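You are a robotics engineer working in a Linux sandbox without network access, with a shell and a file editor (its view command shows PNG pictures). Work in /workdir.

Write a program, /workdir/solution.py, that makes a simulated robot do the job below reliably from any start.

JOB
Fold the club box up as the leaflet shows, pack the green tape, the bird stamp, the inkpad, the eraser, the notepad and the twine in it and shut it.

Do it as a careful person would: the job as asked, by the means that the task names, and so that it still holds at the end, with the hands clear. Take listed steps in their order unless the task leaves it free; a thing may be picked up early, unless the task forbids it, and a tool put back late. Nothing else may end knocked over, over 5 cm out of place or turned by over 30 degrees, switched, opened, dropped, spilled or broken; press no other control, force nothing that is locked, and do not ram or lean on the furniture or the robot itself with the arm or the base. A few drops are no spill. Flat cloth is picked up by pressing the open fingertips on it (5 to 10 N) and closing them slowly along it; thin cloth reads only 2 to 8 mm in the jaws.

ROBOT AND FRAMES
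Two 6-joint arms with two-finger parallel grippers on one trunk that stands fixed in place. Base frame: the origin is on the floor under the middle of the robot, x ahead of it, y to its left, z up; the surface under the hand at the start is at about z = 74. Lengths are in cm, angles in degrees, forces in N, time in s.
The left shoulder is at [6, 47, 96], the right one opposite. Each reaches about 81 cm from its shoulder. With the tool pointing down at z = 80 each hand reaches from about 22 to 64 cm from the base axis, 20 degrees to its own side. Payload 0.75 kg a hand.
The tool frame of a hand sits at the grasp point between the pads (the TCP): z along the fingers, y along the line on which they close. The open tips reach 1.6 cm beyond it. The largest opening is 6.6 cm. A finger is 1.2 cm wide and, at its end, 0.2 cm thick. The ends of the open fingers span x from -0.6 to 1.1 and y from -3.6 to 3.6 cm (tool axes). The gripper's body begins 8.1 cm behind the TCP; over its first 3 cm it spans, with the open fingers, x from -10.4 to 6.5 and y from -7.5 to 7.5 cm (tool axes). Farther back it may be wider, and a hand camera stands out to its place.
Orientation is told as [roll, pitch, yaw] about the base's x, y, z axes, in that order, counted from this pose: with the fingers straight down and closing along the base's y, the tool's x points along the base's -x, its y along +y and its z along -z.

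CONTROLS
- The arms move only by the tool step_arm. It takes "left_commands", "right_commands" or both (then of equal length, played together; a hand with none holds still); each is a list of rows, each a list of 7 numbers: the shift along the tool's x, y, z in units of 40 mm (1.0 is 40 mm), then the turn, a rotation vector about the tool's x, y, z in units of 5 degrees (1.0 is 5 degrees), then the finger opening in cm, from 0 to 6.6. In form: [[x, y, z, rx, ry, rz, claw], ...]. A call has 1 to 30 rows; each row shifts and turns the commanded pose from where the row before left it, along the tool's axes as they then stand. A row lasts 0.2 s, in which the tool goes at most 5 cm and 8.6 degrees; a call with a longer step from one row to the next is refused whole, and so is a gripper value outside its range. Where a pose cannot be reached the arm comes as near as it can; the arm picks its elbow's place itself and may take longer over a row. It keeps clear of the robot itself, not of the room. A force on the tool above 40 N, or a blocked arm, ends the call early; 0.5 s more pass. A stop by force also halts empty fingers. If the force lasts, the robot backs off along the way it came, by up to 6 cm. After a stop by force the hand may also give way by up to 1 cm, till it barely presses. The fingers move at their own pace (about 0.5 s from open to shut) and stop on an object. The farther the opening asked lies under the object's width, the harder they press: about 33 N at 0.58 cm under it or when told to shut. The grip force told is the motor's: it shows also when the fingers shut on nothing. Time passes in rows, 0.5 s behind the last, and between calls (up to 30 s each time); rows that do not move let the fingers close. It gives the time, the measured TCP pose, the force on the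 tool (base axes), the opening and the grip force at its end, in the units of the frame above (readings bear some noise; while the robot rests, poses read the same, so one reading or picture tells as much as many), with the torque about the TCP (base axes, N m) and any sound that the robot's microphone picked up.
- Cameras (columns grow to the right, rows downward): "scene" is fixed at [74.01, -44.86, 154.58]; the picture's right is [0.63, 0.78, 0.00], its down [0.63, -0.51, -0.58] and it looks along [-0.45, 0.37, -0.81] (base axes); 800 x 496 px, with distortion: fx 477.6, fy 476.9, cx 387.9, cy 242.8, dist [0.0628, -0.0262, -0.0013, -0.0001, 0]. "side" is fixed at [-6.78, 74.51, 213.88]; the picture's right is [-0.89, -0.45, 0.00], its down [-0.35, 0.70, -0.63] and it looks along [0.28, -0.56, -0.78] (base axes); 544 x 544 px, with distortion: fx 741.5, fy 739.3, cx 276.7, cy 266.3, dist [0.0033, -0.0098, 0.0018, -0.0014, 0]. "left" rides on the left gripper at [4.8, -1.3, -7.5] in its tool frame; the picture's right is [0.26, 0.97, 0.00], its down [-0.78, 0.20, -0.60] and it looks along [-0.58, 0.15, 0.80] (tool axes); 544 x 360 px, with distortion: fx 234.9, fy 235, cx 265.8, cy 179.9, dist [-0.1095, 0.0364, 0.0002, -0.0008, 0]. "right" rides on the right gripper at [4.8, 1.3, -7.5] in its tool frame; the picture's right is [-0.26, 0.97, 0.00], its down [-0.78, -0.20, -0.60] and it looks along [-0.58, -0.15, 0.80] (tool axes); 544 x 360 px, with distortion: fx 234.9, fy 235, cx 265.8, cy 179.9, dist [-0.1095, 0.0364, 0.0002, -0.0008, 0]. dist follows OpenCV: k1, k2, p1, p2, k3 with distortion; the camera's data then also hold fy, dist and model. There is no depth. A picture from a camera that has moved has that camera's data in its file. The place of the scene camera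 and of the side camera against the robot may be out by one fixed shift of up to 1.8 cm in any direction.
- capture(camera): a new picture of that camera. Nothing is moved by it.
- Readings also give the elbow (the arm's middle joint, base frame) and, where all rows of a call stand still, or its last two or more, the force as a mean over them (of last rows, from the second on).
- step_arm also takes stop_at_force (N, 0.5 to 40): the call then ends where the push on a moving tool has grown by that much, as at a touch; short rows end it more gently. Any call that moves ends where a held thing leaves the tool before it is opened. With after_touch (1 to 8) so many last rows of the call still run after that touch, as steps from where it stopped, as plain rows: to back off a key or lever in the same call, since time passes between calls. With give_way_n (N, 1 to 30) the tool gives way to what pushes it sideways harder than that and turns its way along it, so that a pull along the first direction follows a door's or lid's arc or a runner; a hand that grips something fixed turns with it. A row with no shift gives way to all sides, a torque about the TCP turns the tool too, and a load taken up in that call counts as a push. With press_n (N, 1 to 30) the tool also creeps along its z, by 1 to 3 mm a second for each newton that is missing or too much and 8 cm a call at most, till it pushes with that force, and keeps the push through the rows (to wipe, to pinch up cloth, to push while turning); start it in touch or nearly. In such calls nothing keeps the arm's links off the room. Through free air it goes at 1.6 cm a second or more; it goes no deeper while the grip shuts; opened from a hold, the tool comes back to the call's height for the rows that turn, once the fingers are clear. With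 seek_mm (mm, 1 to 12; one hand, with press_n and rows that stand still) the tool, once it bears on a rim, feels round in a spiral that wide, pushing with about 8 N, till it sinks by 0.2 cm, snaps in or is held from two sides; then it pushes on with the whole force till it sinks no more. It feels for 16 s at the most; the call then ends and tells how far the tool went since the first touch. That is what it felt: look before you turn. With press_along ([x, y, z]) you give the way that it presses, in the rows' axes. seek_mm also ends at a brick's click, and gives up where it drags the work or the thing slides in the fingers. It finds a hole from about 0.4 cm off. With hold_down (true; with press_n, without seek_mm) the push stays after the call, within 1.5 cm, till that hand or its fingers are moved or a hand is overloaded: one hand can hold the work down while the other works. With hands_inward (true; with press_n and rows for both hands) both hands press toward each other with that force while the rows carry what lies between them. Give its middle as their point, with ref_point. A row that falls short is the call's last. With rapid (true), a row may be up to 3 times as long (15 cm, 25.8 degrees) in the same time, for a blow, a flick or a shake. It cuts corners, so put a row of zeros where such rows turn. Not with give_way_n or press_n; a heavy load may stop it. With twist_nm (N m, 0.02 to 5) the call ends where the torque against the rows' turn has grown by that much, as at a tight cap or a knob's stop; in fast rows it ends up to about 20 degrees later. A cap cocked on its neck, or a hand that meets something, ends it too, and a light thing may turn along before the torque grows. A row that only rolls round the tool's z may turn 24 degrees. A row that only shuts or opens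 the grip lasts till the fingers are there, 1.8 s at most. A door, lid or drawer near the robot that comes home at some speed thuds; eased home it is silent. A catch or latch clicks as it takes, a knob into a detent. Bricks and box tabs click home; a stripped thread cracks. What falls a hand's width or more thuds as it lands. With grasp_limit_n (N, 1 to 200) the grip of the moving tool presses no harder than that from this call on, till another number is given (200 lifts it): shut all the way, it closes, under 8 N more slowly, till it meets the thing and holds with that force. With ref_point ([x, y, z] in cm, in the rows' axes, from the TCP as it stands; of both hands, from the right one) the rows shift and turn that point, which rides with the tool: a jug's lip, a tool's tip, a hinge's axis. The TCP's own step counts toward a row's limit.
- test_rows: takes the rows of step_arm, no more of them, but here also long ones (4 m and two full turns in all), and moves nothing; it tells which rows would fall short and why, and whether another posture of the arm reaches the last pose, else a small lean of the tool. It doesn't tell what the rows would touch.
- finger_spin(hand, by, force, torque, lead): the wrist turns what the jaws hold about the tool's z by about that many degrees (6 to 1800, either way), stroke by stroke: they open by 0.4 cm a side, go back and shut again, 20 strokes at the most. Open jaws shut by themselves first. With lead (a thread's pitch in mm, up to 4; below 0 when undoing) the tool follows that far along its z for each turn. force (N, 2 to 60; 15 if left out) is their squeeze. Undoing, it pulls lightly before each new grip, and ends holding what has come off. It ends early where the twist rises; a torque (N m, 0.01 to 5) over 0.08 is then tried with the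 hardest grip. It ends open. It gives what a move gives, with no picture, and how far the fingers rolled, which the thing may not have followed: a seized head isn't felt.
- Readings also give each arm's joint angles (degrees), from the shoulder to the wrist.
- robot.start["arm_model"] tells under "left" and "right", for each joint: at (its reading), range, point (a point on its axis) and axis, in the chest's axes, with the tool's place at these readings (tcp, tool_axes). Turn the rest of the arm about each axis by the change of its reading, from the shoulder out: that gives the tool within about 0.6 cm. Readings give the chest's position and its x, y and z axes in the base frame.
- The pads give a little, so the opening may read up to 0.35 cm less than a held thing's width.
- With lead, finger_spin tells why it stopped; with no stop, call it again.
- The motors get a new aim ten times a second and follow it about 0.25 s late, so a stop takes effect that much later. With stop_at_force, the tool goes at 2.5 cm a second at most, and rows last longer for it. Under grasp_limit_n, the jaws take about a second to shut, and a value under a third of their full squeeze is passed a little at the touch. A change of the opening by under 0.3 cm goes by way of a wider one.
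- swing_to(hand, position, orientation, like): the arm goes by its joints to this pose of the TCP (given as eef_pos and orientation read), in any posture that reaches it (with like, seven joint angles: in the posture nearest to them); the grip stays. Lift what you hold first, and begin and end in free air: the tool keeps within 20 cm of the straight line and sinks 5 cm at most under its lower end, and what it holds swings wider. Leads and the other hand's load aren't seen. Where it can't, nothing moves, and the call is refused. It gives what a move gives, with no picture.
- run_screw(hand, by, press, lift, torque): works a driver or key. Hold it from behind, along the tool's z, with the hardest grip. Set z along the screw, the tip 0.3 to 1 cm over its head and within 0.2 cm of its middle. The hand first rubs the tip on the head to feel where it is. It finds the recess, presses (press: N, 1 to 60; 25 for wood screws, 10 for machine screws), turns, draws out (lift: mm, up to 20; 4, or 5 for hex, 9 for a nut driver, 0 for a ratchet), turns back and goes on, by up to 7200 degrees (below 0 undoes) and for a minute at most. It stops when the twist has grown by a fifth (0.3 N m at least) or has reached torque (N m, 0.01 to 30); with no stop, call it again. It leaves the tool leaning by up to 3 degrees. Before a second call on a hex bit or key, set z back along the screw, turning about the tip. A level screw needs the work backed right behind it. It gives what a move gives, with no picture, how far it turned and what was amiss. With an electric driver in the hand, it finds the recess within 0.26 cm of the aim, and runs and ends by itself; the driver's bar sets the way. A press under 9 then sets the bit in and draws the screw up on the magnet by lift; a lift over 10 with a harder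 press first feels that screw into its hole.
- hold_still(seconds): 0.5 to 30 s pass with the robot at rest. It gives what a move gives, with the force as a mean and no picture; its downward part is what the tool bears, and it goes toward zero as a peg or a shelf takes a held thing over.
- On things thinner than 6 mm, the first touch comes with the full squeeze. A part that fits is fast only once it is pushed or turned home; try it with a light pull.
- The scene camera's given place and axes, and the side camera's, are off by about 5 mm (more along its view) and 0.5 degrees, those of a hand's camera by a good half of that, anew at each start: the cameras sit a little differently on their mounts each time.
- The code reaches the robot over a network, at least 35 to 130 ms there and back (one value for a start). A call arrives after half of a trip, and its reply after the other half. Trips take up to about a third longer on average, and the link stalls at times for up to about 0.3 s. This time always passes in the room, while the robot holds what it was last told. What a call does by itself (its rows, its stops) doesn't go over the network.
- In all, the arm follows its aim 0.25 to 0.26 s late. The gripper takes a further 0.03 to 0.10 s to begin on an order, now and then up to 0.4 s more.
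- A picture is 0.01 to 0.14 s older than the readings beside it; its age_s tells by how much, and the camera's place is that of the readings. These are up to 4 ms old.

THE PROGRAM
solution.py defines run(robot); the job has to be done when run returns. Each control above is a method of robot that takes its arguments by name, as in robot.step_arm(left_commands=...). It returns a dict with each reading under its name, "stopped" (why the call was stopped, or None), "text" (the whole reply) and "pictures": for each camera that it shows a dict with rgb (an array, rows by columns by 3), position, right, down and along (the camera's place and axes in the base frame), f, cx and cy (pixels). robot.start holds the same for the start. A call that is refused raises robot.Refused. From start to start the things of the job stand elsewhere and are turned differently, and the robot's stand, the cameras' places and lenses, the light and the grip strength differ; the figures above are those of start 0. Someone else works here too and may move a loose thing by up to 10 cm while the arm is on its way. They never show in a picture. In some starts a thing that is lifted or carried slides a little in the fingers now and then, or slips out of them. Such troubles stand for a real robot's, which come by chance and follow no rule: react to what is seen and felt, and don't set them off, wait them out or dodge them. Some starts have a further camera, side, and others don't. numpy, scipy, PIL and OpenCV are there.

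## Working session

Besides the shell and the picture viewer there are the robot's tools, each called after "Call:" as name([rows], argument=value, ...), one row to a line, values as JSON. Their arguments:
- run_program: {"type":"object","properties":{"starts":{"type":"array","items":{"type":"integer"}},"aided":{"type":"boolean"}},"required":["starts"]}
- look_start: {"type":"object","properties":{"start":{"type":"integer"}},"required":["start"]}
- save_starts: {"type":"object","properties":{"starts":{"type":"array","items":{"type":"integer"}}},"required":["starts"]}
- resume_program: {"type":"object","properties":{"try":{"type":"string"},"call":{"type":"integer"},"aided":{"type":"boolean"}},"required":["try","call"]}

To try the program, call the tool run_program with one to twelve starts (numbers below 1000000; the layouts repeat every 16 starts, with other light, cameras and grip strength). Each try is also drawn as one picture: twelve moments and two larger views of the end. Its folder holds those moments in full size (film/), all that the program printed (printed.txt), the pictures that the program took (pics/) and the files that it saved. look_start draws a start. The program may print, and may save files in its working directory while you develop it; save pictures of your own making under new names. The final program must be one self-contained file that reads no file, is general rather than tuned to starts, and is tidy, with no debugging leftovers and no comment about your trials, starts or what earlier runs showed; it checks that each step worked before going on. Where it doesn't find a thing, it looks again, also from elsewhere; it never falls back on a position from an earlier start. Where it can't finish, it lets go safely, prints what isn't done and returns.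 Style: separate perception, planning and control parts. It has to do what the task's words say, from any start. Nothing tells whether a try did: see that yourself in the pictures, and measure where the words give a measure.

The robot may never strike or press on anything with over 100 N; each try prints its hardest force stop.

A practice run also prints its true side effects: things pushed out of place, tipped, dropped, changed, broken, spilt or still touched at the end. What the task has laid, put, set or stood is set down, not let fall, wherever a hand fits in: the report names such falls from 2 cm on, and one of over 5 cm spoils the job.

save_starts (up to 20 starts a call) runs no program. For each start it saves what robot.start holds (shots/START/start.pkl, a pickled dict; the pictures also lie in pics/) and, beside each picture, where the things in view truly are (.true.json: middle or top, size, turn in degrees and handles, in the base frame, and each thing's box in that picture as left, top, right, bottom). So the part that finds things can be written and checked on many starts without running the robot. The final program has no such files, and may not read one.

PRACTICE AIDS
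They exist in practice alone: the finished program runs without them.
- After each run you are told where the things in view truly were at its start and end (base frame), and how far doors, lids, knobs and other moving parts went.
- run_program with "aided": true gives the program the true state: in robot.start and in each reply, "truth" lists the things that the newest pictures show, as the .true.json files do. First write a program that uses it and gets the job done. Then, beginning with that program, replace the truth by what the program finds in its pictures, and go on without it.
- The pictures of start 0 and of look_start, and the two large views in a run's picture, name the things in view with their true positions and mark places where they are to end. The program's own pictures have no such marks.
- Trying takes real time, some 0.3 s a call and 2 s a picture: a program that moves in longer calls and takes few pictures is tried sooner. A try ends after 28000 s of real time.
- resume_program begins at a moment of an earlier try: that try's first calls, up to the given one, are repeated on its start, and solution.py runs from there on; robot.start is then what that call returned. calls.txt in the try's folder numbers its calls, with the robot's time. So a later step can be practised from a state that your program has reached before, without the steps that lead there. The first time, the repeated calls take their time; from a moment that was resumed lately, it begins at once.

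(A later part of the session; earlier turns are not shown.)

```bash
cd /workdir; ls; wc -l lib/*.py; cat solution.py; cat lib/rig.py; cat lib/dev.py
```

```text
__pycache__
cal.pk
data
dev0.py
lib
old_fold.py
pics
runs
seq.py
shots
show.py
solution.py
start0
t1.py
t10.py
t11.py
t12.py
t13.py
t14.py
t15.py
t16.py
t17.py
t18.py
t19.py
t2.py
t20.py
t21.py
t22.py
t23.py
t24.py
t25.py
t26.py
t27.py
t28.py
t29.py
t3.py
t30.py
t4.py
t5.py
t6.py
t7.py
t8.py
t9.py
util.py
v
   110 lib/card.py
    98 lib/dev.py
    50 lib/ex.py
   453 lib/fold.py
    79 lib/geo.py
   130 lib/job.py
    44 lib/kin.py
   211 lib/motion.py
   106 lib/pack.py
   229 lib/plan.py
    59 lib/rig.py
    75 lib/shape.py
   145 lib/things.py
   202 lib/vision.py
   113 lib/watch.py
   253 lib/world.py
  2357 total
import sys; sys.path[:0]=['/workdir/lib','/workdir']
from rig import *
@guard
def run(robot):
    Rig(robot).run(0,2)
"""development harness for the whole job"""
from dev import *
from job import *
import geo, builtins
T0=time.time()
SHORT={'green tape':'tape','bird stamp':'stamp'}
def fmt(x):
    if isinstance(x,Transfer): g=x.grasp; return '%s h%.0f l%d w%.1f o%.1f -> %s h%.0f %s'%(g.hand[0],g.heading,g.lean,g.width,g.opening,np.round(x.place,1),x.heading,x.slot or '')
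    if isinstance(x,np.ndarray): return str(np.round(x,1))
    if isinstance(x,(float,np.floating)): return '%.2f'%x if abs(x)<10 else '%.0f'%x
    return str(SHORT.get(x,x) if isinstance(x,str) else x)
class TLink(Link):
    def __init__(s,robot,calls=0):
        super().__init__(robot,calls); s.T={t['name']:t for t in s.truth or []}
    def __getattr__(s,n):
        f=super().__getattr__(n)
        def g(**k):
            r=f(**k)
            for t in r.get('truth') or []: s.T[t['name']]=t
            return r
        return g
Mover.__getstate__=lambda s:{k:v for k,v in s.__dict__.items() if k not in('robot','reading')}
Watcher.__getstate__=lambda s:{k:v for k,v in s.__dict__.items() if k not in('first',)}
class Rig:
    def __init__(s,robot,resume=None,keep=True):
        s.keep=keep; s.last={}
        geo.HOOK[0]=s.mark; builtins.print_=print
        if resume:
            s.job,calls,T=pickle.load(open(ckfile(resume),'rb')); s.link=TLink(robot,calls); s.link.T={**T,**s.link.T}; s.job.mover.robot=s.link; s.job.mover.reading=robot.start
        else: s.link=TLink(robot); s.job=Job(s.link)
        s.W,s.M=s.job.world,s.job.mover
        old=s.job.watcher.pictures
        def pictures(*c):
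            s.pics=old(*c); s.prior=pickle.dumps(s.W); return s.pics
        s.pictures=pictures; s.job.watcher.pictures=pictures
    def ck(s,name):
        del s.job.watcher.pictures; pickle.dump((s.job,s.link.calls,s.link.T),open(name+'.ck','wb')); s.job.watcher.pictures=s.pictures
        log('CK',name,s.link.calls,'t=%.0f'%s.link.last.get('time_s',0),'wall %.0f cpu %.0f'%(time.time()-T0,time.process_time()))
    def tang(s): return {SH[n[9:]]:t['now'] for n,t in s.link.T.items() if 'now' in t and n[9:] in SH}
    def mark(s,who,tag,*a):
        W=s.W; t=s.link.T.get('club box'); A=s.tang(); n=s.link.calls
        if tag in('look','survey'):
            d=[]
            if t and not t.get('tilt',0)>3: d=np.round([W.x[0]-t['centre'][0],W.x[1]-t['centre'][1],wrap(W.x[5]-t['yaw']-90)],1)
            log(n,tag,''.join(p.camera[:2] for p in s.pics),fmt(a[0]),fmt(W.x[[0,1,5]]),'err',d,' '.join('%s:%.0f/%.0f'%(k,W.angles[k],A.get(k,-99)) for k in HINGES if (len(a)>1 and k in a[1]) or abs(W.angles[k]-A.get(k,W.angles[k]))>5))
            if s.keep: pickle.dump((s.prior,s.pics,a[1:],s.link.T),open('look%03d.pk'%n,'wb'))
        elif tag in HANDS:
            arm=s.M.arms[tag]; Bi=inverse(W.box); new={k:v for k,v in A.items() if abs(v-s.last.get(k,0))>2.5}; s.last.update(new)
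            log(n,*map(fmt,a),tag[0],np.round((Bi@s.M.tip(tag))[:3,3],1),'F',(Bi[:3,:3]@arm.force).round().astype(int),'w',arm.width,'|',t and '%s %s %s'%(t['centre'][:2],t['yaw']+90,t['tilt'] or ''),' '.join('%s=%.0f'%kv for kv in new.items()))
        else:
            tr=s.link.T.get(a[0]) if a and isinstance(a[0],str) else None
            log(n,tag,*map(fmt,a),*(['|',tr['centre'],tr.get('yaw'),tr.get('tilt') or ''] if tr and tag!='plan' else []))
    def run(s,first,last):
        steps=s.job.steps()
        for i in range(first,last+1):
            steps[i][1](); s.ck('s%d'%i)
def ckfile(resume):
    import glob
    run,name=resume.split('/'); return '/workdir/runs/%s_start%d/%s.ck'%(run,startno(),name)
"""development harness: logging, checkpoints, overlays"""
import sys, os, pickle, time, traceback
from motion import *
from PIL import Image
np.set_printoptions(precision=2,suppress=True,linewidth=200)
SH={'left side':'side+','right side':'side-','left front ear':'front ear+','right front ear':'front ear-','left back ear':'back ear+','right back ear':'back ear-','front wall':'front','wall top':'top','inner wall':'inner','back wall':'back','lid':'lid','lid flap':'flap','left lid wing':'wing+','right lid wing':'wing-'}
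def log(*a):
    with open('log.txt','a') as f: print(*[np.round(x,2) if isinstance(x,(float,np.floating)) else x for x in a],file=f)
def _gs(p): return {k:v for k,v in p.__dict__.items() if k in ('camera','rgb','height','width','f','centre','dist','stated','q','pose')}
def _ss(p,d): p.__dict__.update(d); p._measure_colours()
Picture.__getstate__=_gs; Picture.__setstate__=_ss
def _wgs(w): return {k:v for k,v in w.__dict__.items() if k!='edges'}
World.__getstate__=_wgs
class Link:
    def __init__(s,robot,calls=0): s._r=robot; s.calls=calls; s.start=robot.start; s.Refused=robot.Refused; s.truth=robot.start.get('truth'); s.last=robot.start
    def __getattr__(s,n):
        if n.startswith('_'): raise AttributeError(n)
        def f(**k):
            s.calls+=1; r=getattr(s._r,n)(**k); s.truth=r.get('truth',s.truth)
            if 'time_s' in r: s.last=r
            if r.get('stopped') or any('out of reach' in key for key in r): log('   STOP',s.calls,[l[:260] for l in r['text'].split('\n') if 'stop' in l or 'reach' in l or 'note' in l])
            for key in r:
                if 'sound' in key or 'heard' in key or 'microphone' in key: log('   SOUND',key,r[key])
            return r
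        return f
def tstr(link):
    o=[]
    for t in link.truth or []:
        if t['name']=='club box': o.append('box %s %s t%s'%(t['centre'],t['yaw'],t['tilt']))
        elif 'now' in t and abs(t['now'])>.4: o.append('%s=%.0f'%(SH.get(t['name'][9:],t['name']),t['now']))
    return ' '.join(o)
def tang(link): return {SH[t['name'][9:]]:t['now'] for t in link.truth or [] if 'now' in t and t['name'][9:] in SH}
def overlay(W,p,e=None,k=1):
    im=p.rgb.copy()
    if k!=1: im=cv2.resize(im,None,fx=k,fy=k,interpolation=cv2.INTER_CUBIC)
    if e is None: e=Edges(p,W.camera_pose(p),W.frames()); e.found=e.visible=np.ones(len(e.pixels),bool)
    for u,f,v,s in zip(e.pixels,e.found,e.visible,e.silhouette):
        cv2.circle(im,(int((u[0]+.5)*k),int((u[1]+.5)*k)),1,((0,150,0) if s else (0,0,255)) if f else (255,0,0) if v else (120,120,120),-1)
    return im
def aim(tilt,az,yaz):
    a=np.radians(az); return turn([np.sin(a),-np.cos(a),0],tilt)@turn(Z,yaz)@TOOL_DOWN
class Dev:
    def __init__(s,robot,resume=None):
        if resume:
            s.W,arms,calls=pickle.load(open('/workdir/runs/%s.ck'%resume,'rb')); s.link=Link(robot,calls)
            s.M=Mover.__new__(Mover); s.M.robot,s.M.world,s.M.arms,s.M.reading=s.link,s.W,arms,robot.start; return
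        s.link=Link(robot); st=robot.start; s.W=W=World(st); s.M=Mover(s.link,W,st)
        pics=[Picture(c,p) for c,p in st['pictures'].items()]
        for p in pics:
            if p.camera in HANDS: log('mount',W.set_mount(p.camera,p,st),W.shift[p.camera]); W.attach(p,s.M.arms[p.camera].q)
        t=[t for t in st['truth'] if t['name']=='club box'][0]; W.x[:2]=t['centre'][:2]; W.x[5]=t['yaw']+90
        W.P[0,0]=W.P[1,1]=.05**2; W.P[5,5]=.3**2
        log('fit',W.update(pics),W.x[:6])
    def ck(s,name):
        pickle.dump((s.W,s.M.arms,s.link.calls),open(name+'.ck','wb')); log('CK',name,s.link.calls)
    def B(s,p,R=None): return s.W.box@pose(p,R)
    def st(s,h,tag=''):
        a=s.M.arms[h]; Bi=inverse(s.W.box)
        log(s.link.calls,tag,h[0],'tip',(Bi@s.M.tip(h))[:3,3],'F',Bi[:3,:3]@a.force,'w',a.width,'|',tstr(s.link))
    def look(s,*cams,fit=True):
        ps=[s.M.picture(c) for c in cams]
        pickle.dump((s.W,ps,s.link.truth),open('look%03d.pk'%s.link.calls,'wb'))
        if fit:
            q=s.W.update(ps); log(s.link.calls,'look',cams,q,s.W.x[:6],{k:round(v) for k,v in s.W.angles.items() if abs(v)>.5},'|',tstr(s.link))
        for i,p in enumerate(ps): Image.fromarray(overlay(s.W,p,s.W.edges[i]) if fit else p.rgb).save('o%03d_%s.png'%(s.link.calls,p.camera))
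        return ps
def guard(f):
    def run(robot):
        try: f(robot)
        except Exception: log("ERR",[(f.name,f.lineno) for f in traceback.extract_tb(sys.exc_info()[2])],traceback.format_exc().strip().split("\n")[-1][:300])
    return run
def startno(): return int(os.getcwd().split('start')[-1].split('_')[0].split('/')[0])
def tbox(link):
    t=[t for t in link.truth or [] if t['name']=='club box']
    return t[0] if t else None
def record(d):
    """log command minus reading and joint torques after each follow"""
    M=d.M; old=M.follow; data=[]
    def follow(paths,*a,**k):
        old(paths,*a,**k)
        for h in paths:
            arm=M.arms[h]; T,J=arm.kinematics.jacobian(arm.q); r=M.reading
            tau=np.degrees(J[:3]).T@np.array(r[h+'_force'])/100+J[3:].T@np.array(r[h+'_ft_torque'])
            data.append((h,arm.command-arm.q,tau,arm.q.copy()))
        pickle.dump(data,open('stiff.pk','wb'))
    M.follow=follow
from shape import *
from scipy.spatial import cKDTree
def clear(W,hands,skip=()):
    """design check: hands = {name:(tip pose, opening)}"""
    out=[]; P={h:apply(T,hand_points(w)) for h,(T,w) in hands.items()}; F=W.frames()
    for h,p in P.items():
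        T=hands[h][0]; wrist=apply(T,[-.6,0,-21.6]); nb=len(BODY_POINTS)
        plat=np.hypot(np.maximum(p[:,0]-17,0),np.maximum(p[:,2]-83.3,0)).min()
        ds={n:panel_distance(n,F[n],p).min() for n in NAMES if n not in skip}
        out.append('%s reach %.0f plat %.1f low %.2f body %.1f %s'%(h[0],np.linalg.norm(wrist-W.kinematics[h].shoulder),plat,p[:,2].min()-74,p[-nb:,2].min()-74,' '.join('%s:%.1f'%(n,v) for n,v in ds.items() if v<.8)))
    if len(P)==2: out.append('hands %.1f'%cKDTree(P['left']).query(P['right'])[0].min())
    return ' | '.join(out)
```

```bash
cd /workdir; cat lib/job.py; cat lib/fold.py
```

```text
from fold import *

# ---------------------------------------------------------------------------------------------
# The job
# ---------------------------------------------------------------------------------------------


class Job:
    """The leaflet's steps in their order, each checked in pictures and tried again if need be."""

    def __init__(self, robot):
        self.world = World(robot.start)
        self.mover = Mover(robot, self.world, robot.start)
        self.watcher = Watcher(self.world, self.mover, robot.start)

    def steps(self):
        return [("finding the box and the things", self.survey),
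                ("laying the blank out", self.lay_out),
                ("folding the sides", self.fold_sides),
                ("folding the ears", self.fold_ears),
                ("raising the front wall", self.raise_front),
                ("rolling the front wall over", self.roll_over),
                ("folding the back wall", self.fold_back),
                ("folding the lid's flap", self.fold_flap),
                ("folding the lid's wings", self.fold_wings),
                ("setting the box on its floor", self.set_down),
                ("packing the things", self.pack),
                ("shutting the lid", self.shut)]

    def angle(self, name):
        return self.world.angles[name]

    def is_at(self, goal, distance=1.0, angle=3.0):
        apart = gap(self.world.box, goal)
        return apart[0] < distance and apart[1] < angle

    def repeat(self, action, done, creases=(), tries=3):
        """Do something till the pictures show that it is done."""
        for attempt in range(tries):
            if done():
                return
            try:
                action(attempt)
            except Trouble as trouble:
                print(trouble)
                MARK(self, "trouble", trouble)
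                self.folder.let_all_go()
            self.folder.rest_both()
            self.watcher.look(*creases)
        if not done():
            raise Trouble("it did not come out right in " + str(tries) + " tries")

    def survey(self):
        self.planner = Planner(self.world, self.watcher.things, self.watcher.survey())
        self.packer = Packer(self.world, self.mover, self.watcher, self.planner)
        self.folder = Folder(self.world, self.mover, self.watcher, self.planner)
        self.folder.rest_both()

    def bring_to_place(self, distance, angle):
        for _ in range(8):
            self.packer.clear_the_way()
            if self.is_at(self.planner.fold_pose, distance, angle):
                return
            if self.angle("side-") < 60:
                self.folder.slide(self.planner.box_way()[0])
            else:
                self.folder.shift_tray(self.planner.fold_pose)
                self.folder.rest_both()
                self.watcher.look()
        raise Trouble("the box could not be slid to where it is folded")

    def lay_out(self):
        self.bring_to_place(0.9, 3.5)
        self.watcher.calibrate()
        self.folder.rest_both()

    def fold_sides(self):
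        for hand in ("right", "left"):
            name = "side" + TAG[hand]
            self.bring_to_place(1.6, 7)
            self.repeat(lambda attempt: self.folder.fold_side(hand, 143), lambda: self.angle(name) > 77, [name])

    def fold_ears(self):
        for hand, end in (("left", -1), ("right", -1), ("right", 1), ("left", 1)):
            name = ("front ear" if end < 0 else "back ear") + TAG[hand]
            self.bring_to_place(1.6, 7)
            self.repeat(lambda attempt: self.folder.fold_ear(hand, end), lambda: self.angle(name) > 78, [name])

    def raise_front(self):
        self.bring_to_place(1.6, 7)
        self.repeat(lambda attempt: self.folder.raise_front(), lambda: self.angle("front") > 30 and self.angle("top") + self.angle("inner") > 22,
                    ["front", "top"])

    def roll_over(self):
        def roll(attempt):
            self.folder.roll_over()
            self.folder.latch()
        self.repeat(roll, lambda: self.mover.clicks >= 2, ["front", "inner"], 1)

    def fold_back(self):
        def fold(attempt):
            self.folder.pinch("right", self.folder.tray_grasp("right", 0))
            self.folder.carry_tray("right", self.planner.tip_pose)
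            self.watcher.look(cameras=(*HANDS, "scene"))
            self.folder.raise_back()
            self.folder.let_go("right", 3.0)
        self.packer.clear_the_way()
        self.repeat(fold, lambda: self.angle("back") > 35, ["back"], 1)

    def fold_flap(self):
        self.repeat(lambda attempt: self.folder.fold_flap(), lambda: self.angle("flap") > 55, ["flap"], 2)

    def fold_wings(self):
        for hand in ("right", "left"):
            name = "wing" + TAG[hand]
            self.repeat(lambda attempt: self.folder.fold_wing(hand), lambda: self.angle(name) > 83, [name], 2)

    def set_down(self):
        def down(attempt):
            self.folder.set_down("right")
            self.folder.carry_tray("right", self.planner.pack_pose)
            self.folder.let_go("right")
        self.repeat(down, lambda: self.world.lying == "floor", ["back"], 1)

    def pack(self):
        for thing in self.watcher.things:
            self.packer.pack(thing)

    def shut(self):
        self.repeat(lambda attempt: self.folder.close_lid(), lambda: self.angle("back") + self.angle("lid") > 172, ["lid", "back"], 1)
from pack import *

SET_SHARE = 0.6


def by_finger(point, R, opening, side):
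    """The pose that puts the tip of the finger on this side of the tool's y at a point."""
    return pose(point, R) @ pose((0, -side * opening / 2, 0))


def axes(x, z):
    return np.stack([x, np.cross(z, x), z], 1)


def flat_grasp(point, heading, facing):
    """A pose that pinches the flat blank: fingers pointing along heading, tool y up (facing 1) or down."""
    along = turn(Z, heading) @ X
    return pose((*point, CARD / 2), axes(np.cross(facing * Z, along), along))


def set_angle(held):
    """The angle at which a crease comes to rest after it has been held at another."""
    return 0.635 * (held - 12)


def polar(radius, degrees):
    return vec(radius * np.cos(np.radians(degrees)), 0, radius * np.sin(np.radians(degrees)))


def steps(first, last, size):
    return np.linspace(first, last, int(np.ceil(abs(last - first) / size)) + 1)


class Folder:
    """The hand movements that fold the box."""

    def __init__(self, world, mover, watcher, planner):
        self.world, self.mover, self.watcher, self.planner = world, mover, watcher, planner

    def on_box(self, point, R):
        return self.world.box @ pose(point, R)

    def travel(self, hand, target, grip=None, height=7.0):
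        """Up, across and down to a pose."""
        start = self.mover.aimed(hand)
        if grip is not None and grip < self.mover.arms[hand].grip - 1:
            self.mover.set_grip(hand, grip)
        level = max(TABLE + height, min(start[2, 3], target[2, 3]))
        way = [pose((*T[:2, 3], max(level, T[2, 3])), T[:3, :3]) for T in (start, target)]
        self.mover.place(hand, [T for T, end in zip(way, (start, target)) if T[2, 3] > end[2, 3] + 0.2] + [target], grip)

    def rest(self, hand):
        self.mover.arms[hand].push = None
        start = self.mover.aimed(hand)
        if start[2, 3] < TABLE + 8:
            self.mover.move(hand, pose((*start[:2, 3], TABLE + 8), start[:3, :3]), free=True)
        self.mover.swing({hand: Watcher.REST[hand]}, OPEN)

    def rest_both(self):
        away = [hand for hand in HANDS if gap(self.mover.aimed(hand), Watcher.REST[hand])[0] > 2]
        for hand in sorted(away, key=lambda hand: -self.mover.aimed(hand)[2, 3]):
            self.rest(hand)

    def let_all_go(self):
        """Free the fingers from whatever they hold or press on."""
        for hand, arm in self.mover.arms.items():
            arm.push, arm.aim = None, arm.q.copy()
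            if self.mover.aimed(hand)[2, 3] < TABLE + 12:
                self.let_go(hand, min(OPEN, arm.width + 1.5))
        self.world.put(on_table(*self.world.box[:2, 3], yaw_of(self.world.box)))
        self.world.loosen(1.5, 6.0)

    def pin(self, hand, point, R, force=16.0, opening=SHUT, height=7.0, level=CARD):
        """Hold the card down on the table with the fingertips."""
        lowest = apply(pose(R=R), hand_points(opening))[:, 2].min()
        at = self.on_box((*point, level - lowest), R)
        self.travel(hand, pose(0.8 * Z) @ at, opening, height)
        self.mover.move(hand, at, speed=3)
        self.mover.press(hand, -force * Z)

    def slide(self, target):
        """Slide the flat blank to a pose, pressing on it with one hand, or with both where it is to turn."""
        world, mover = self.world, self.mover
        change = wrap(yaw_of(target) - yaw_of(world.box))
        if abs(change) > 1 or gap(world.box, target)[0] < 3:
            across = turn(Z, -change / 2 - yaw_of(world.box)) @ Y
            grips = {hand: (BALANCE + 6 * SIDE[hand] * across, inward(hand, 28)) for hand in HANDS}
        else:
            hand = "right" if world.box[1, 3] < 0 else "left"
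            bearing = self.planner.bearing(hand, apply(world.box, BALANCE)[:2])
            grips = {hand: (BALANCE, aim(15, bearing, bearing))}
        mover.swing({hand: pose(apply(world.box, point) + 9 * Z, R) for hand, (point, R) in grips.items()})
        start = world.box
        self.watcher.look(cameras=(*grips, "scene"))
        if gap(start, world.box)[0] > 2:
            return
        start = world.box
        for hand, (point, R) in grips.items():
            self.pin(hand, point[:2], start[:3, :3].T @ R, 10.0)
        distance, angle = gap(start, target)
        shares = np.linspace(0, 1, int(max(distance / 1.2, angle / 4)) + 2)[1:]
        boxes = [blend(start @ pose(BALANCE), target @ pose(BALANCE), t) @ pose(-BALANCE) for t in shares]
        held = {hand: apply(inverse(start), mover.aimed(hand)[:3, 3]) for hand in grips}
        mover.follow({hand: mover.joint_path(hand, [pose(apply(box, held[hand]), R) for box in boxes]) for hand, (_, R) in grips.items()})
        MARK(self, hand, "slid")
        world.put(target)
        world.loosen(1.0, 4.0 if len(grips) == 2 else 12.0)
        for hand in grips:
            mover.arms[hand].push = None
        mover.follow({hand: mover.joint_path(hand, mover.line(hand, [pose(9 * Z) @ mover.aimed(hand)])) for hand in grips}, dict.fromkeys(grips, OPEN), True)
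        self.watcher.look(cameras=(*HANDS, "scene"))

    def pinch_up(self, hand, name, along, width, lean=0.0, squeeze=11.0, force=22.0, tilt=16.0):
        """Start a flat flap: one fingertip holds its parent down while the other lifts its edge."""
        mover, arm = self.mover, self.mover.arms[hand]
        crease = self.world.frames()[PANELS[name][0]] @ crease_frame(name) @ pose((0, along, 0))
        inner = -1 if crease[:3, 0] @ vec(-0.3, 1, 0) > 0 else 1

        def at(degrees, opening, x, lift=0.0):
            R = turn(-Y, degrees) @ turn(X, -toward * lean) @ turn(Z, 90 * inner) @ TOOL_DOWN
            return crease @ by_finger((x, 0, CARD / 2 + lift + 0.4 * np.sin(np.radians(lean))), R, opening, inner)
        toward = np.sign(crease[:3, 1] @ (self.world.kinematics[hand].shoulder - crease[:3, 3]))
        x = width + 0.35 - OPEN
        self.travel(hand, at(-2.2, OPEN, x, 0.8), OPEN)
        mover.move(hand, at(-2.2, OPEN, x), speed=3)
        mover.press(hand, -force * Z)
        MARK(self, hand, "pressed")
        mover.follow({hand: [arm.aim] * 5}, {hand: SHUT}, grasp_limit_n=squeeze)
        MARK(self, hand, "squeezed")
        opening = arm.width
        x = apply(inverse(crease) @ mover.tip(hand), (0, inner * opening / 2, 0))[0]
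        mover.move(hand, [at(a, opening - 0.15 * (a / 17) ** 2, x) for a in steps(0, tilt, 2.4)], spin=12)
        mover.wait(1.5)
        MARK(self, hand, "lifted")
        held = arm.width > opening - 0.5
        arm.push = None
        mover.move(hand, at(tilt, arm.width, x, 0.5))
        mover.move(hand, at(0, OPEN, x, 5), OPEN, free=True, grasp_limit_n=200)
        return held

    def pushed(self, hand, name, sides=(1, -1)):
        """The angle to which the fingers now push a panel, by the arm's readings."""
        arm = self.mover.arms[hand]
        T = inverse(self.world.frames()[PANELS[name][0]]) @ self.mover.tip(hand)
        return max(pushed_angle(name, apply(T, finger_points(arm.width, side)), 100) for side in sides)

    def sweep_way(self, hand, name, along, width, skew=0.0, lean=42.0, opening=4.0):
        """The poses in which a fingertip lies behind a flap, by the flap's angle.

        With a skew, the finger comes in from the flap's end, which then lies at along."""
        crease = self.world.frames()[PANELS[name][0]] @ crease_frame(name) @ pose((0, along, 0))
        outward = turn(Z, skew) @ X
        R = crease[:3, :3] @ turn(Z, skew + 180) @ aim(lean, 0, 90 * SIDE[hand])

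        def at(degrees, out=0.0, lift=0.0):
            inset = np.sin(np.radians(skew)) * np.interp(degrees, (5, 40), (1.3, 2.2))
            radius = width - (np.interp(degrees, (30, 90), (1.4, 1.0)) if skew else np.interp(degrees, (3, 30), (0.55, 0.8)))
            point = polar(radius, degrees) - inset * Y + out * outward + lift * Z
            point[2] += np.interp(degrees, (120, 170), (0, 0.3))
            return by_finger(apply(crease, point), R, opening, SIDE[hand])
        return at

    def slip_under(self, hand, at, out=1.25, opening=4.0):
        self.travel(hand, at(2, out + 0.45, 0.7), opening, 6)
        self.mover.move(hand, [at(2, out), at(2.4, 0.1)], speed=3)
        MARK(self, hand, "under")

    def sweep(self, hand, name, at, goal, first=2):
        """Fold a flap right over with the finger that lies under it, and hold it there."""
        mover = self.mover
        mover.move(hand, [at(a) for a in steps(first, goal, 9)[1:]], speed=4)
        more = np.clip(goal - self.pushed(hand, name), 0, 6)
        MARK(self, hand, "over", self.pushed(hand, name))
        mover.move(hand, at(goal + more), speed=3)
        mover.wait(5)
        MARK(self, hand, "held", self.pushed(hand, name))
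        mover.move(hand, [at(a) for a in steps(goal, 0.5 * goal, 12)[1:]] + [at(0.4 * goal, 2.0, 2.5)], speed=6)
        self.world.expect(name, set_angle(goal), 6)

    def fold_side(self, hand, goal):
        name = "side" + TAG[hand]
        if self.world.angles[name] < 5.5:
            self.pinch_up(hand, name, 0, 4.53)
            self.world.expect(name, 8, 4)
            self.watcher.look(name, cameras=(hand,))
        if self.world.angles[name] > 4:
            self.travel(hand, self.on_box((0, SIDE[hand] * 17, 7), inward(hand, 42)))
            self.pin_floor(OTHER[hand])
            way = self.sweep_way(hand, name, 0, 4.53)
            self.slip_under(hand, way)
            self.sweep(hand, name, way, goal)
            for ear in ("front ear", "back ear"):
                self.world.expect(ear + TAG[hand], -9, 5)

    def fold_ear(self, hand, end, goal=149.0, radius=3.5, height=2.3):
        """Pinch an ear from above, turn it right in about its crease, hold it and bring it back to square."""
        mover, s = self.mover, SIDE[hand]
        name = ("front ear" if end < 0 else "back ear") + TAG[hand]
        angles = self.world.angles
        grasp = pose((end * (EAR_X + radius), s * (HALF_Y + height), CARD / 2), axes(-end * X, -s * Y))

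        def at(degrees, back=0.0):
            return panel_frames(self.world.box, {**angles, name: degrees})[name] @ grasp @ pose((0, 0, -back))
        first, other = angles[name], OTHER[hand]
        self.pin(other, (11.5 if end < 0 else -9.5, -5 * s), inward(other, 32 if end < 0 else 25), 10)
        self.travel(hand, at(first, 3.5), 3.0, 9)
        mover.place(hand, at(first), speed=6)
        mover.set_grip(hand, SHUT)
        MARK(self, hand, "pinched")
        for part in np.array_split(steps(first, goal, 7.5)[1:], 3):
            mover.move(hand, [at(a) for a in part])
            MARK(self, hand, "turned", part[-1])
        mover.wait(5)
        MARK(self, hand, "held")
        mover.move(hand, [at(a) for a in steps(goal, SET_SHARE * goal, 7.5)[1:]])
        mover.set_grip(hand, 2.0)
        MARK(self, hand, "opened")
        mover.move(hand, at(SET_SHARE * goal, 5), free=True)
        self.world.expect(name, SET_SHARE * goal, 6)

    def play(self, hand, keys, speed, **options):
        """Move through poses, each with its finger opening."""
        poses, openings, last = [], [], (self.mover.aimed(hand), self.mover.arms[hand].grip)
        for target, opening in keys:
            distance, angle = gap(last[0], target)
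            count = int(np.ceil(max(distance / speed, angle / 35, abs(opening - last[1]) / 6, 0.01) / 0.2))
            for t in np.arange(1, count + 1) / count:
                poses.append(blend(last[0], target, t))
                openings.append(last[1] + t * (opening - last[1]))
            last = target, opening
        self.mover.follow({hand: self.mover.joint_path(hand, poses)}, {hand: openings}, **options)

    def pin_floor(self, hand, x=0.0, force=16.0):
        self.pin(hand, (x, 2.2 * SIDE[hand]), inward(hand, 28), force)

    def on_side(self, hand, x, height=2.3):
        """The pose that pinches the hand's own side wall from above."""
        s = SIDE[hand]
        return self.world.frames()["side" + TAG[hand]] @ pose((x, s * (HALF_Y + height), CARD / 2), axes(-X, -s * Y))

    def pinch(self, hand, grasp, opening=3.0, back=3.5, height=9.0):
        self.travel(hand, grasp @ pose((0, 0, -back)), opening, height)
        self.mover.place(hand, grasp, speed=6)
        self.mover.set_grip(hand, SHUT)
        MARK(self, hand, "pinched")

    def let_go(self, hand, opening=2.0, back=5.0):
        self.mover.set_grip(hand, opening)
        self.mover.move(hand, self.mover.aimed(hand) @ pose((0, 0, -back)), free=True)

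    def on_panel(self, name, grasp, box=None, **angles):
        """Where a pose, given in the flat blank, is carried by its panel."""
        return self.world.frames_at(self.world.box if box is None else box, {**self.world.angles, **angles})[name] @ grasp

    def raise_front(self, tip=33.0):
        """Tip the box up by a back ear, pinch the inner wall at its end, turn the front wall up and start its top."""
        mover, box = self.mover, self.world.box
        ear = flat_grasp((EAR_X + 3.4, HALF_Y + 2.2), -113, 1)
        wall = flat_grasp((-13.5, 7.4), -95, -1)
        boxes = [box @ about(vec(0, -HALF_Y - 0.2, 0), X, a) for a in steps(0, tip, 6)]

        def fold(*keys):
            for first, last in zip(keys, keys[1:]):
                count = int(abs(sum(last) - sum(first)) / 6) + 2
                way = [dict(zip(("front", "top", "inner"), key)) for key in np.linspace(first, last, count)[1:]]
                mover.move("left", [self.on_panel("inner", wall, **angles) for angles in way])
                for name, angle in way[-1].items():
                    self.world.expect(name, angle, 7)
                MARK(self, "left", *last)
        self.pinch("right", self.on_panel("back ear+", ear))
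        mover.move("right", [self.on_panel("back ear+", ear, b) for b in boxes], spin=20)
        self.world.put(boxes[-1])
        MARK(self, "right", "tipped")
        self.pinch("left", self.on_panel("inner", wall), 5.0, 4.5)
        fold((0, 0, 0), (45, 10, 10), (96, 12, 8), (96, 35, 3), (92, 62, 0))
        mover.wait(5)
        MARK(self, "left", "held")
        fold((92, 62, 0), (52, 30, 0))
        self.let_go("left", 3.0, 6.0)
        MARK(self, "left", "out")
        mover.move("right", [self.on_panel("back ear+", ear, b) for b in boxes[::-1]], spin=20)
        self.world.put(box)
        self.let_go("right")
        MARK(self, "right", "down")

    def roll_over(self, along=-5.0, lean=14):
        """Push the inner wall over the front ears and down, then press the double wall shut between the jaws."""
        def at(front, top, inner, off=0.0):
            heading = front + top + inner
            radius = np.interp(heading, (200, 245), (3.3, 3.9))
            frame = panel_frames(np.eye(4), {"front": front, "top": top, "inner": inner})["inner"]
            point = apply(frame, (-HALF_X - WALL - WALL_TOP - radius, along, -off))
            point += (-0.3 * max(0, np.sin(np.radians(heading))), 0, 0.47 * np.sin(np.radians(lean)))
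            opening = np.interp(heading, (120, 165), (0, 1)) * max(0, point[0] + 6.6)
            R = turn(-Y, np.interp(heading, (100, 160), (7, 0))) @ inward("right", lean, 90)
            return self.world.box @ by_finger(point, R, opening, -1), opening
        first = [self.world.angles[name] for name in ("front", "top", "inner")]
        self.pin("left", (8.5, 1.0), inward("left", 30), 18)
        self.travel("right", at(*first, 1.8)[0], SHUT, 12)
        self.play("right", [at(*first, 0.6), at(66, 42, 4, 0.3)], 4)
        for key in ((80, 58, 8), (84, 78, 12), (86, 88, 25), (87, 92, 40), (88, 94, 52), (89, 94, 62)):
            self.play("right", [at(*key)], 3)
            MARK(self, "right", *key)
        self.mover.insist("right", *at(89, 94, 62), force=16)
        MARK(self, "right", "low")
        self.rest("left")
        self.mover.set_grip("right", SHUT)
        self.mover.wait(1)
        MARK(self, "right", "shut")
        for name, angle in (("front", 89), ("top", 73), ("inner", 107)):
            self.world.expect(name, angle, 3)
        self.watcher.look(cameras=("left", "scene"), shift=0.9)

    def latch(self):
        """With the right hand round the double wall, press on its top till the tabs click into the floor."""
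        mover, R, clicks = self.mover, inward("left", 32, -25), self.mover.clicks
        mover.set_grip("right", 1.0)
        self.travel("left", self.on_box((-5.25, 6, 5.8), R), SHUT, 10)
        mover.move("left", self.on_box((-5.25, 6, 4.95), R), speed=2)
        for force in (10, 17, 24):
            if mover.clicks < clicks + 2:
                mover.press("left", -force * Z)
                MARK(self, "left", "press", force)
        mover.set_grip("right", 2.5)
        self.rest("left")
        mover.move("right", mover.aimed("right") @ pose((0, 0, -7)), free=True)
        for name, angle in (("front", 90), ("top", 81), ("inner", 99), ("side+", 89), ("side-", 89), ("front ear+", 90), ("front ear-", 90)):
            self.world.expect(name, angle, 3)

    def tray_grasp(self, hand, tipped):
        """A pinch on the hand's own side wall, with the tray tipped back about the back wall's crease."""
        point = apply(about(vec(HALF_X, 0, CARD / 2), Y, tipped), (0.3, SIDE[hand] * (HALF_Y + 0.05), 3.6))
        return self.on_box(point, turn(Y, 0.58 * tipped - 10) @ TOOL_DOWN) @ pose((0, 0, 0.7))

    def carry_tray(self, hand, target):
        """Slide the box along the table by the side wall that the hand holds."""
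        self.world.put(target)
        self.mover.move(hand, self.tray_grasp(hand, 0), speed=6, spin=15)
        self.world.loosen(0.4, 3.0)
        MARK(self, hand, "carried")

    def shift_tray(self, target):
        self.pinch("right", self.tray_grasp("right", 0))
        self.carry_tray("right", target)
        self.let_go("right")

    def tip_tray(self, hand, first, last):
        self.mover.move(hand, [self.tray_grasp(hand, a) for a in steps(first, last, 6)[1:]], speed=5)
        MARK(self, hand, "tipped", last)

    def raise_back(self, goal=98.0):
        """Fold the back wall square to the floor, by standing the tray on it. The right hand keeps hold."""
        self.pin("left", (18.2, 3.0), aim(33, -94, 0), 22)
        self.world.lying = "back"
        self.tip_tray("right", 0, 50)
        self.world.expect("back", 50, 5)
        self.tip_tray("right", 50, goal)
        self.world.expect("back", 90, 5)
        self.mover.wait(5)
        self.tip_tray("right", goal, 44)
        self.world.expect("back", 44, 7)

    def fold_flap(self, goal=140.0):
        """Lift the lid by tipping the tray, put a finger under its flap, pin the lid and fold the flap over."""
        grasp, box = self.tray_grasp("left", self.world.angles["back"]), self.world.box

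        def lifted(degrees):
            return about(apply(box, (HALF_X, 0, 0)), box[:3, 1], -degrees) @ grasp
        way = self.sweep_way("right", "flap", -7.5, 3.7, -70)
        self.travel("right", way(2, 3.0, 6), 4.0)
        self.pinch("left", grasp, height=13)
        self.mover.move("left", [lifted(6), lifted(12)], speed=4, spin=15)
        MARK(self, "left", "lifted")
        self.slip_under("right", way, 2.4)
        self.mover.move("left", [lifted(6), lifted(1)], speed=4, spin=15)
        self.let_go("left", 3.0)
        MARK(self, "left", "off")
        self.pin("left", (14.2, 3.0), inward("left", 28), 22, height=13)
        MARK(self, "left", "pinned")
        self.world.expect("flap", 14, 6)
        self.watcher.look("flap", cameras=(*HANDS, "scene"))
        self.sweep("right", "flap", self.sweep_way("right", "flap", -7.5, 3.7, -70), goal, 14)

    def fold_wing(self, hand, goal=151.0):
        name, along = "wing" + TAG[hand], -SIDE[hand] * 16.3
        self.pinch_up(hand, name, along, 3.76, 16)
        self.travel(hand, self.on_box((16, SIDE[hand] * 17, 7), inward(hand, 42)))
        self.pin(OTHER[hand], (14.5, -SIDE[hand] * 3.5), inward(OTHER[hand], 25))
        way = self.sweep_way(hand, name, along, 3.76)
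        self.slip_under(hand, way)
        self.sweep(hand, name, way, goal)

    def set_down(self, hand):
        """Tip the tray forward onto its floor again, and keep hold of it."""
        first = self.world.angles["back"]
        self.pinch(hand, self.tray_grasp(hand, first))
        self.tip_tray(hand, first, -4)
        self.world.lying = "floor"
        self.world.expect("back", first, 8)

    def against(self, name, point, R, off=0.0, **angles):
        """The pose in which the shut fingers touch a panel's outer face, their tip behind a point of it."""
        frame = self.on_panel(name, np.eye(4), **angles)
        local = pose((*point, 0), frame[:3, :3].T @ self.world.box[:3, :3] @ R)
        fingers = apply(local, np.vstack([finger_points(SHUT, side) for side in (1, -1)]))
        local[2, 3] -= fingers[inside(OUTLINES[name], fingers), 2].max() + off
        return frame @ local

    def on_lid(self, total, slant, opening=SHUT, flap=None, off=0.0):
        """The right hand's pose and opening with its rear fingertip on the lid, which has turned so far in all.

        The jaws' line slants against the lid. With a flap angle, the front finger folds the flap so far."""
        behind = np.interp(total, (70, 130), (3.2, 3.8))
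        if flap is not None:
            opening = behind * np.sin(np.radians(flap)) / np.sin(np.radians(flap - slant))
        lid = panel_frames(np.eye(4), {"back": min(total, 90), "lid": max(total - 90, 0)})["lid"]
        R = turn(Y, 180 - total - slant) @ inward("right", np.interp(total, (45, 130, 143, 152), (50, 32, 30, 16)), 90)
        point = (HALF_X + WALL + LID + CARD / 2 - behind, np.interp(total, (70, 130), (-6.5, -1.0)), 0)
        local = by_finger(point, lid[:3, :3].T @ R, opening, -1)
        fingers = apply(local, np.vstack([finger_points(opening, side) for side in ((1, -1) if opening < 1 else (-1,))]))
        local[2, 3] -= fingers[inside(OUTLINES["lid"], fingers), 2].max() + off
        return self.world.box @ lid @ local, opening

    def close_lid(self):
        mover, first, flap = self.mover, self.world.angles["back"], self.world.angles["flap"]

        def push(*keys):
            self.play("right", [self.on_lid(*key) for key in keys], 4)
            self.world.expect("back", min(keys[-1][0], 90), 5)
            self.world.expect("lid", max(keys[-1][0] - 90, 0), 5)
            MARK(self, "right", *keys[-1])
        self.pinch("left", self.on_box((-5.33, 7.3, 3.5), inward("left", 40, -90)), 2.6, 3.5)
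        mover.press("left", -8 * Z)
        way = [(total, 180 - total - np.interp(total, (45, 90, 135), (14, 26, 48))) for total in steps(first, 136, 8)]
        self.travel("right", pose(4 * Z) @ self.on_lid(*way[0], off=1.5)[0], SHUT, 15)
        mover.place("right", self.on_lid(*way[0], off=1.0)[0], speed=6)
        MARK(self, "right", "ready")
        push(*way)
        push((137, -8, 3.0), (138, -8, 6.0))
        push((140, 14, 6.0), (142, 35, 6.0))
        push((144, 36, None, 98))
        mover.arms["left"].push = None
        self.let_go("left", 1.8, 6)
        MARK(self, "left", "off")
        self.rest("left")
        push((151, 36, None, 109))
        push((157, 36, None, 112))
        push((162, 31, None, 113))
        push((166, 22, None, 112))
        push((170, 2, 4.2), (172, -4, 4.2))
        push((176, -2, 3.2))
        push((181, 0, 3.2))
        push((180, 0, 3.2, None, 4))
```

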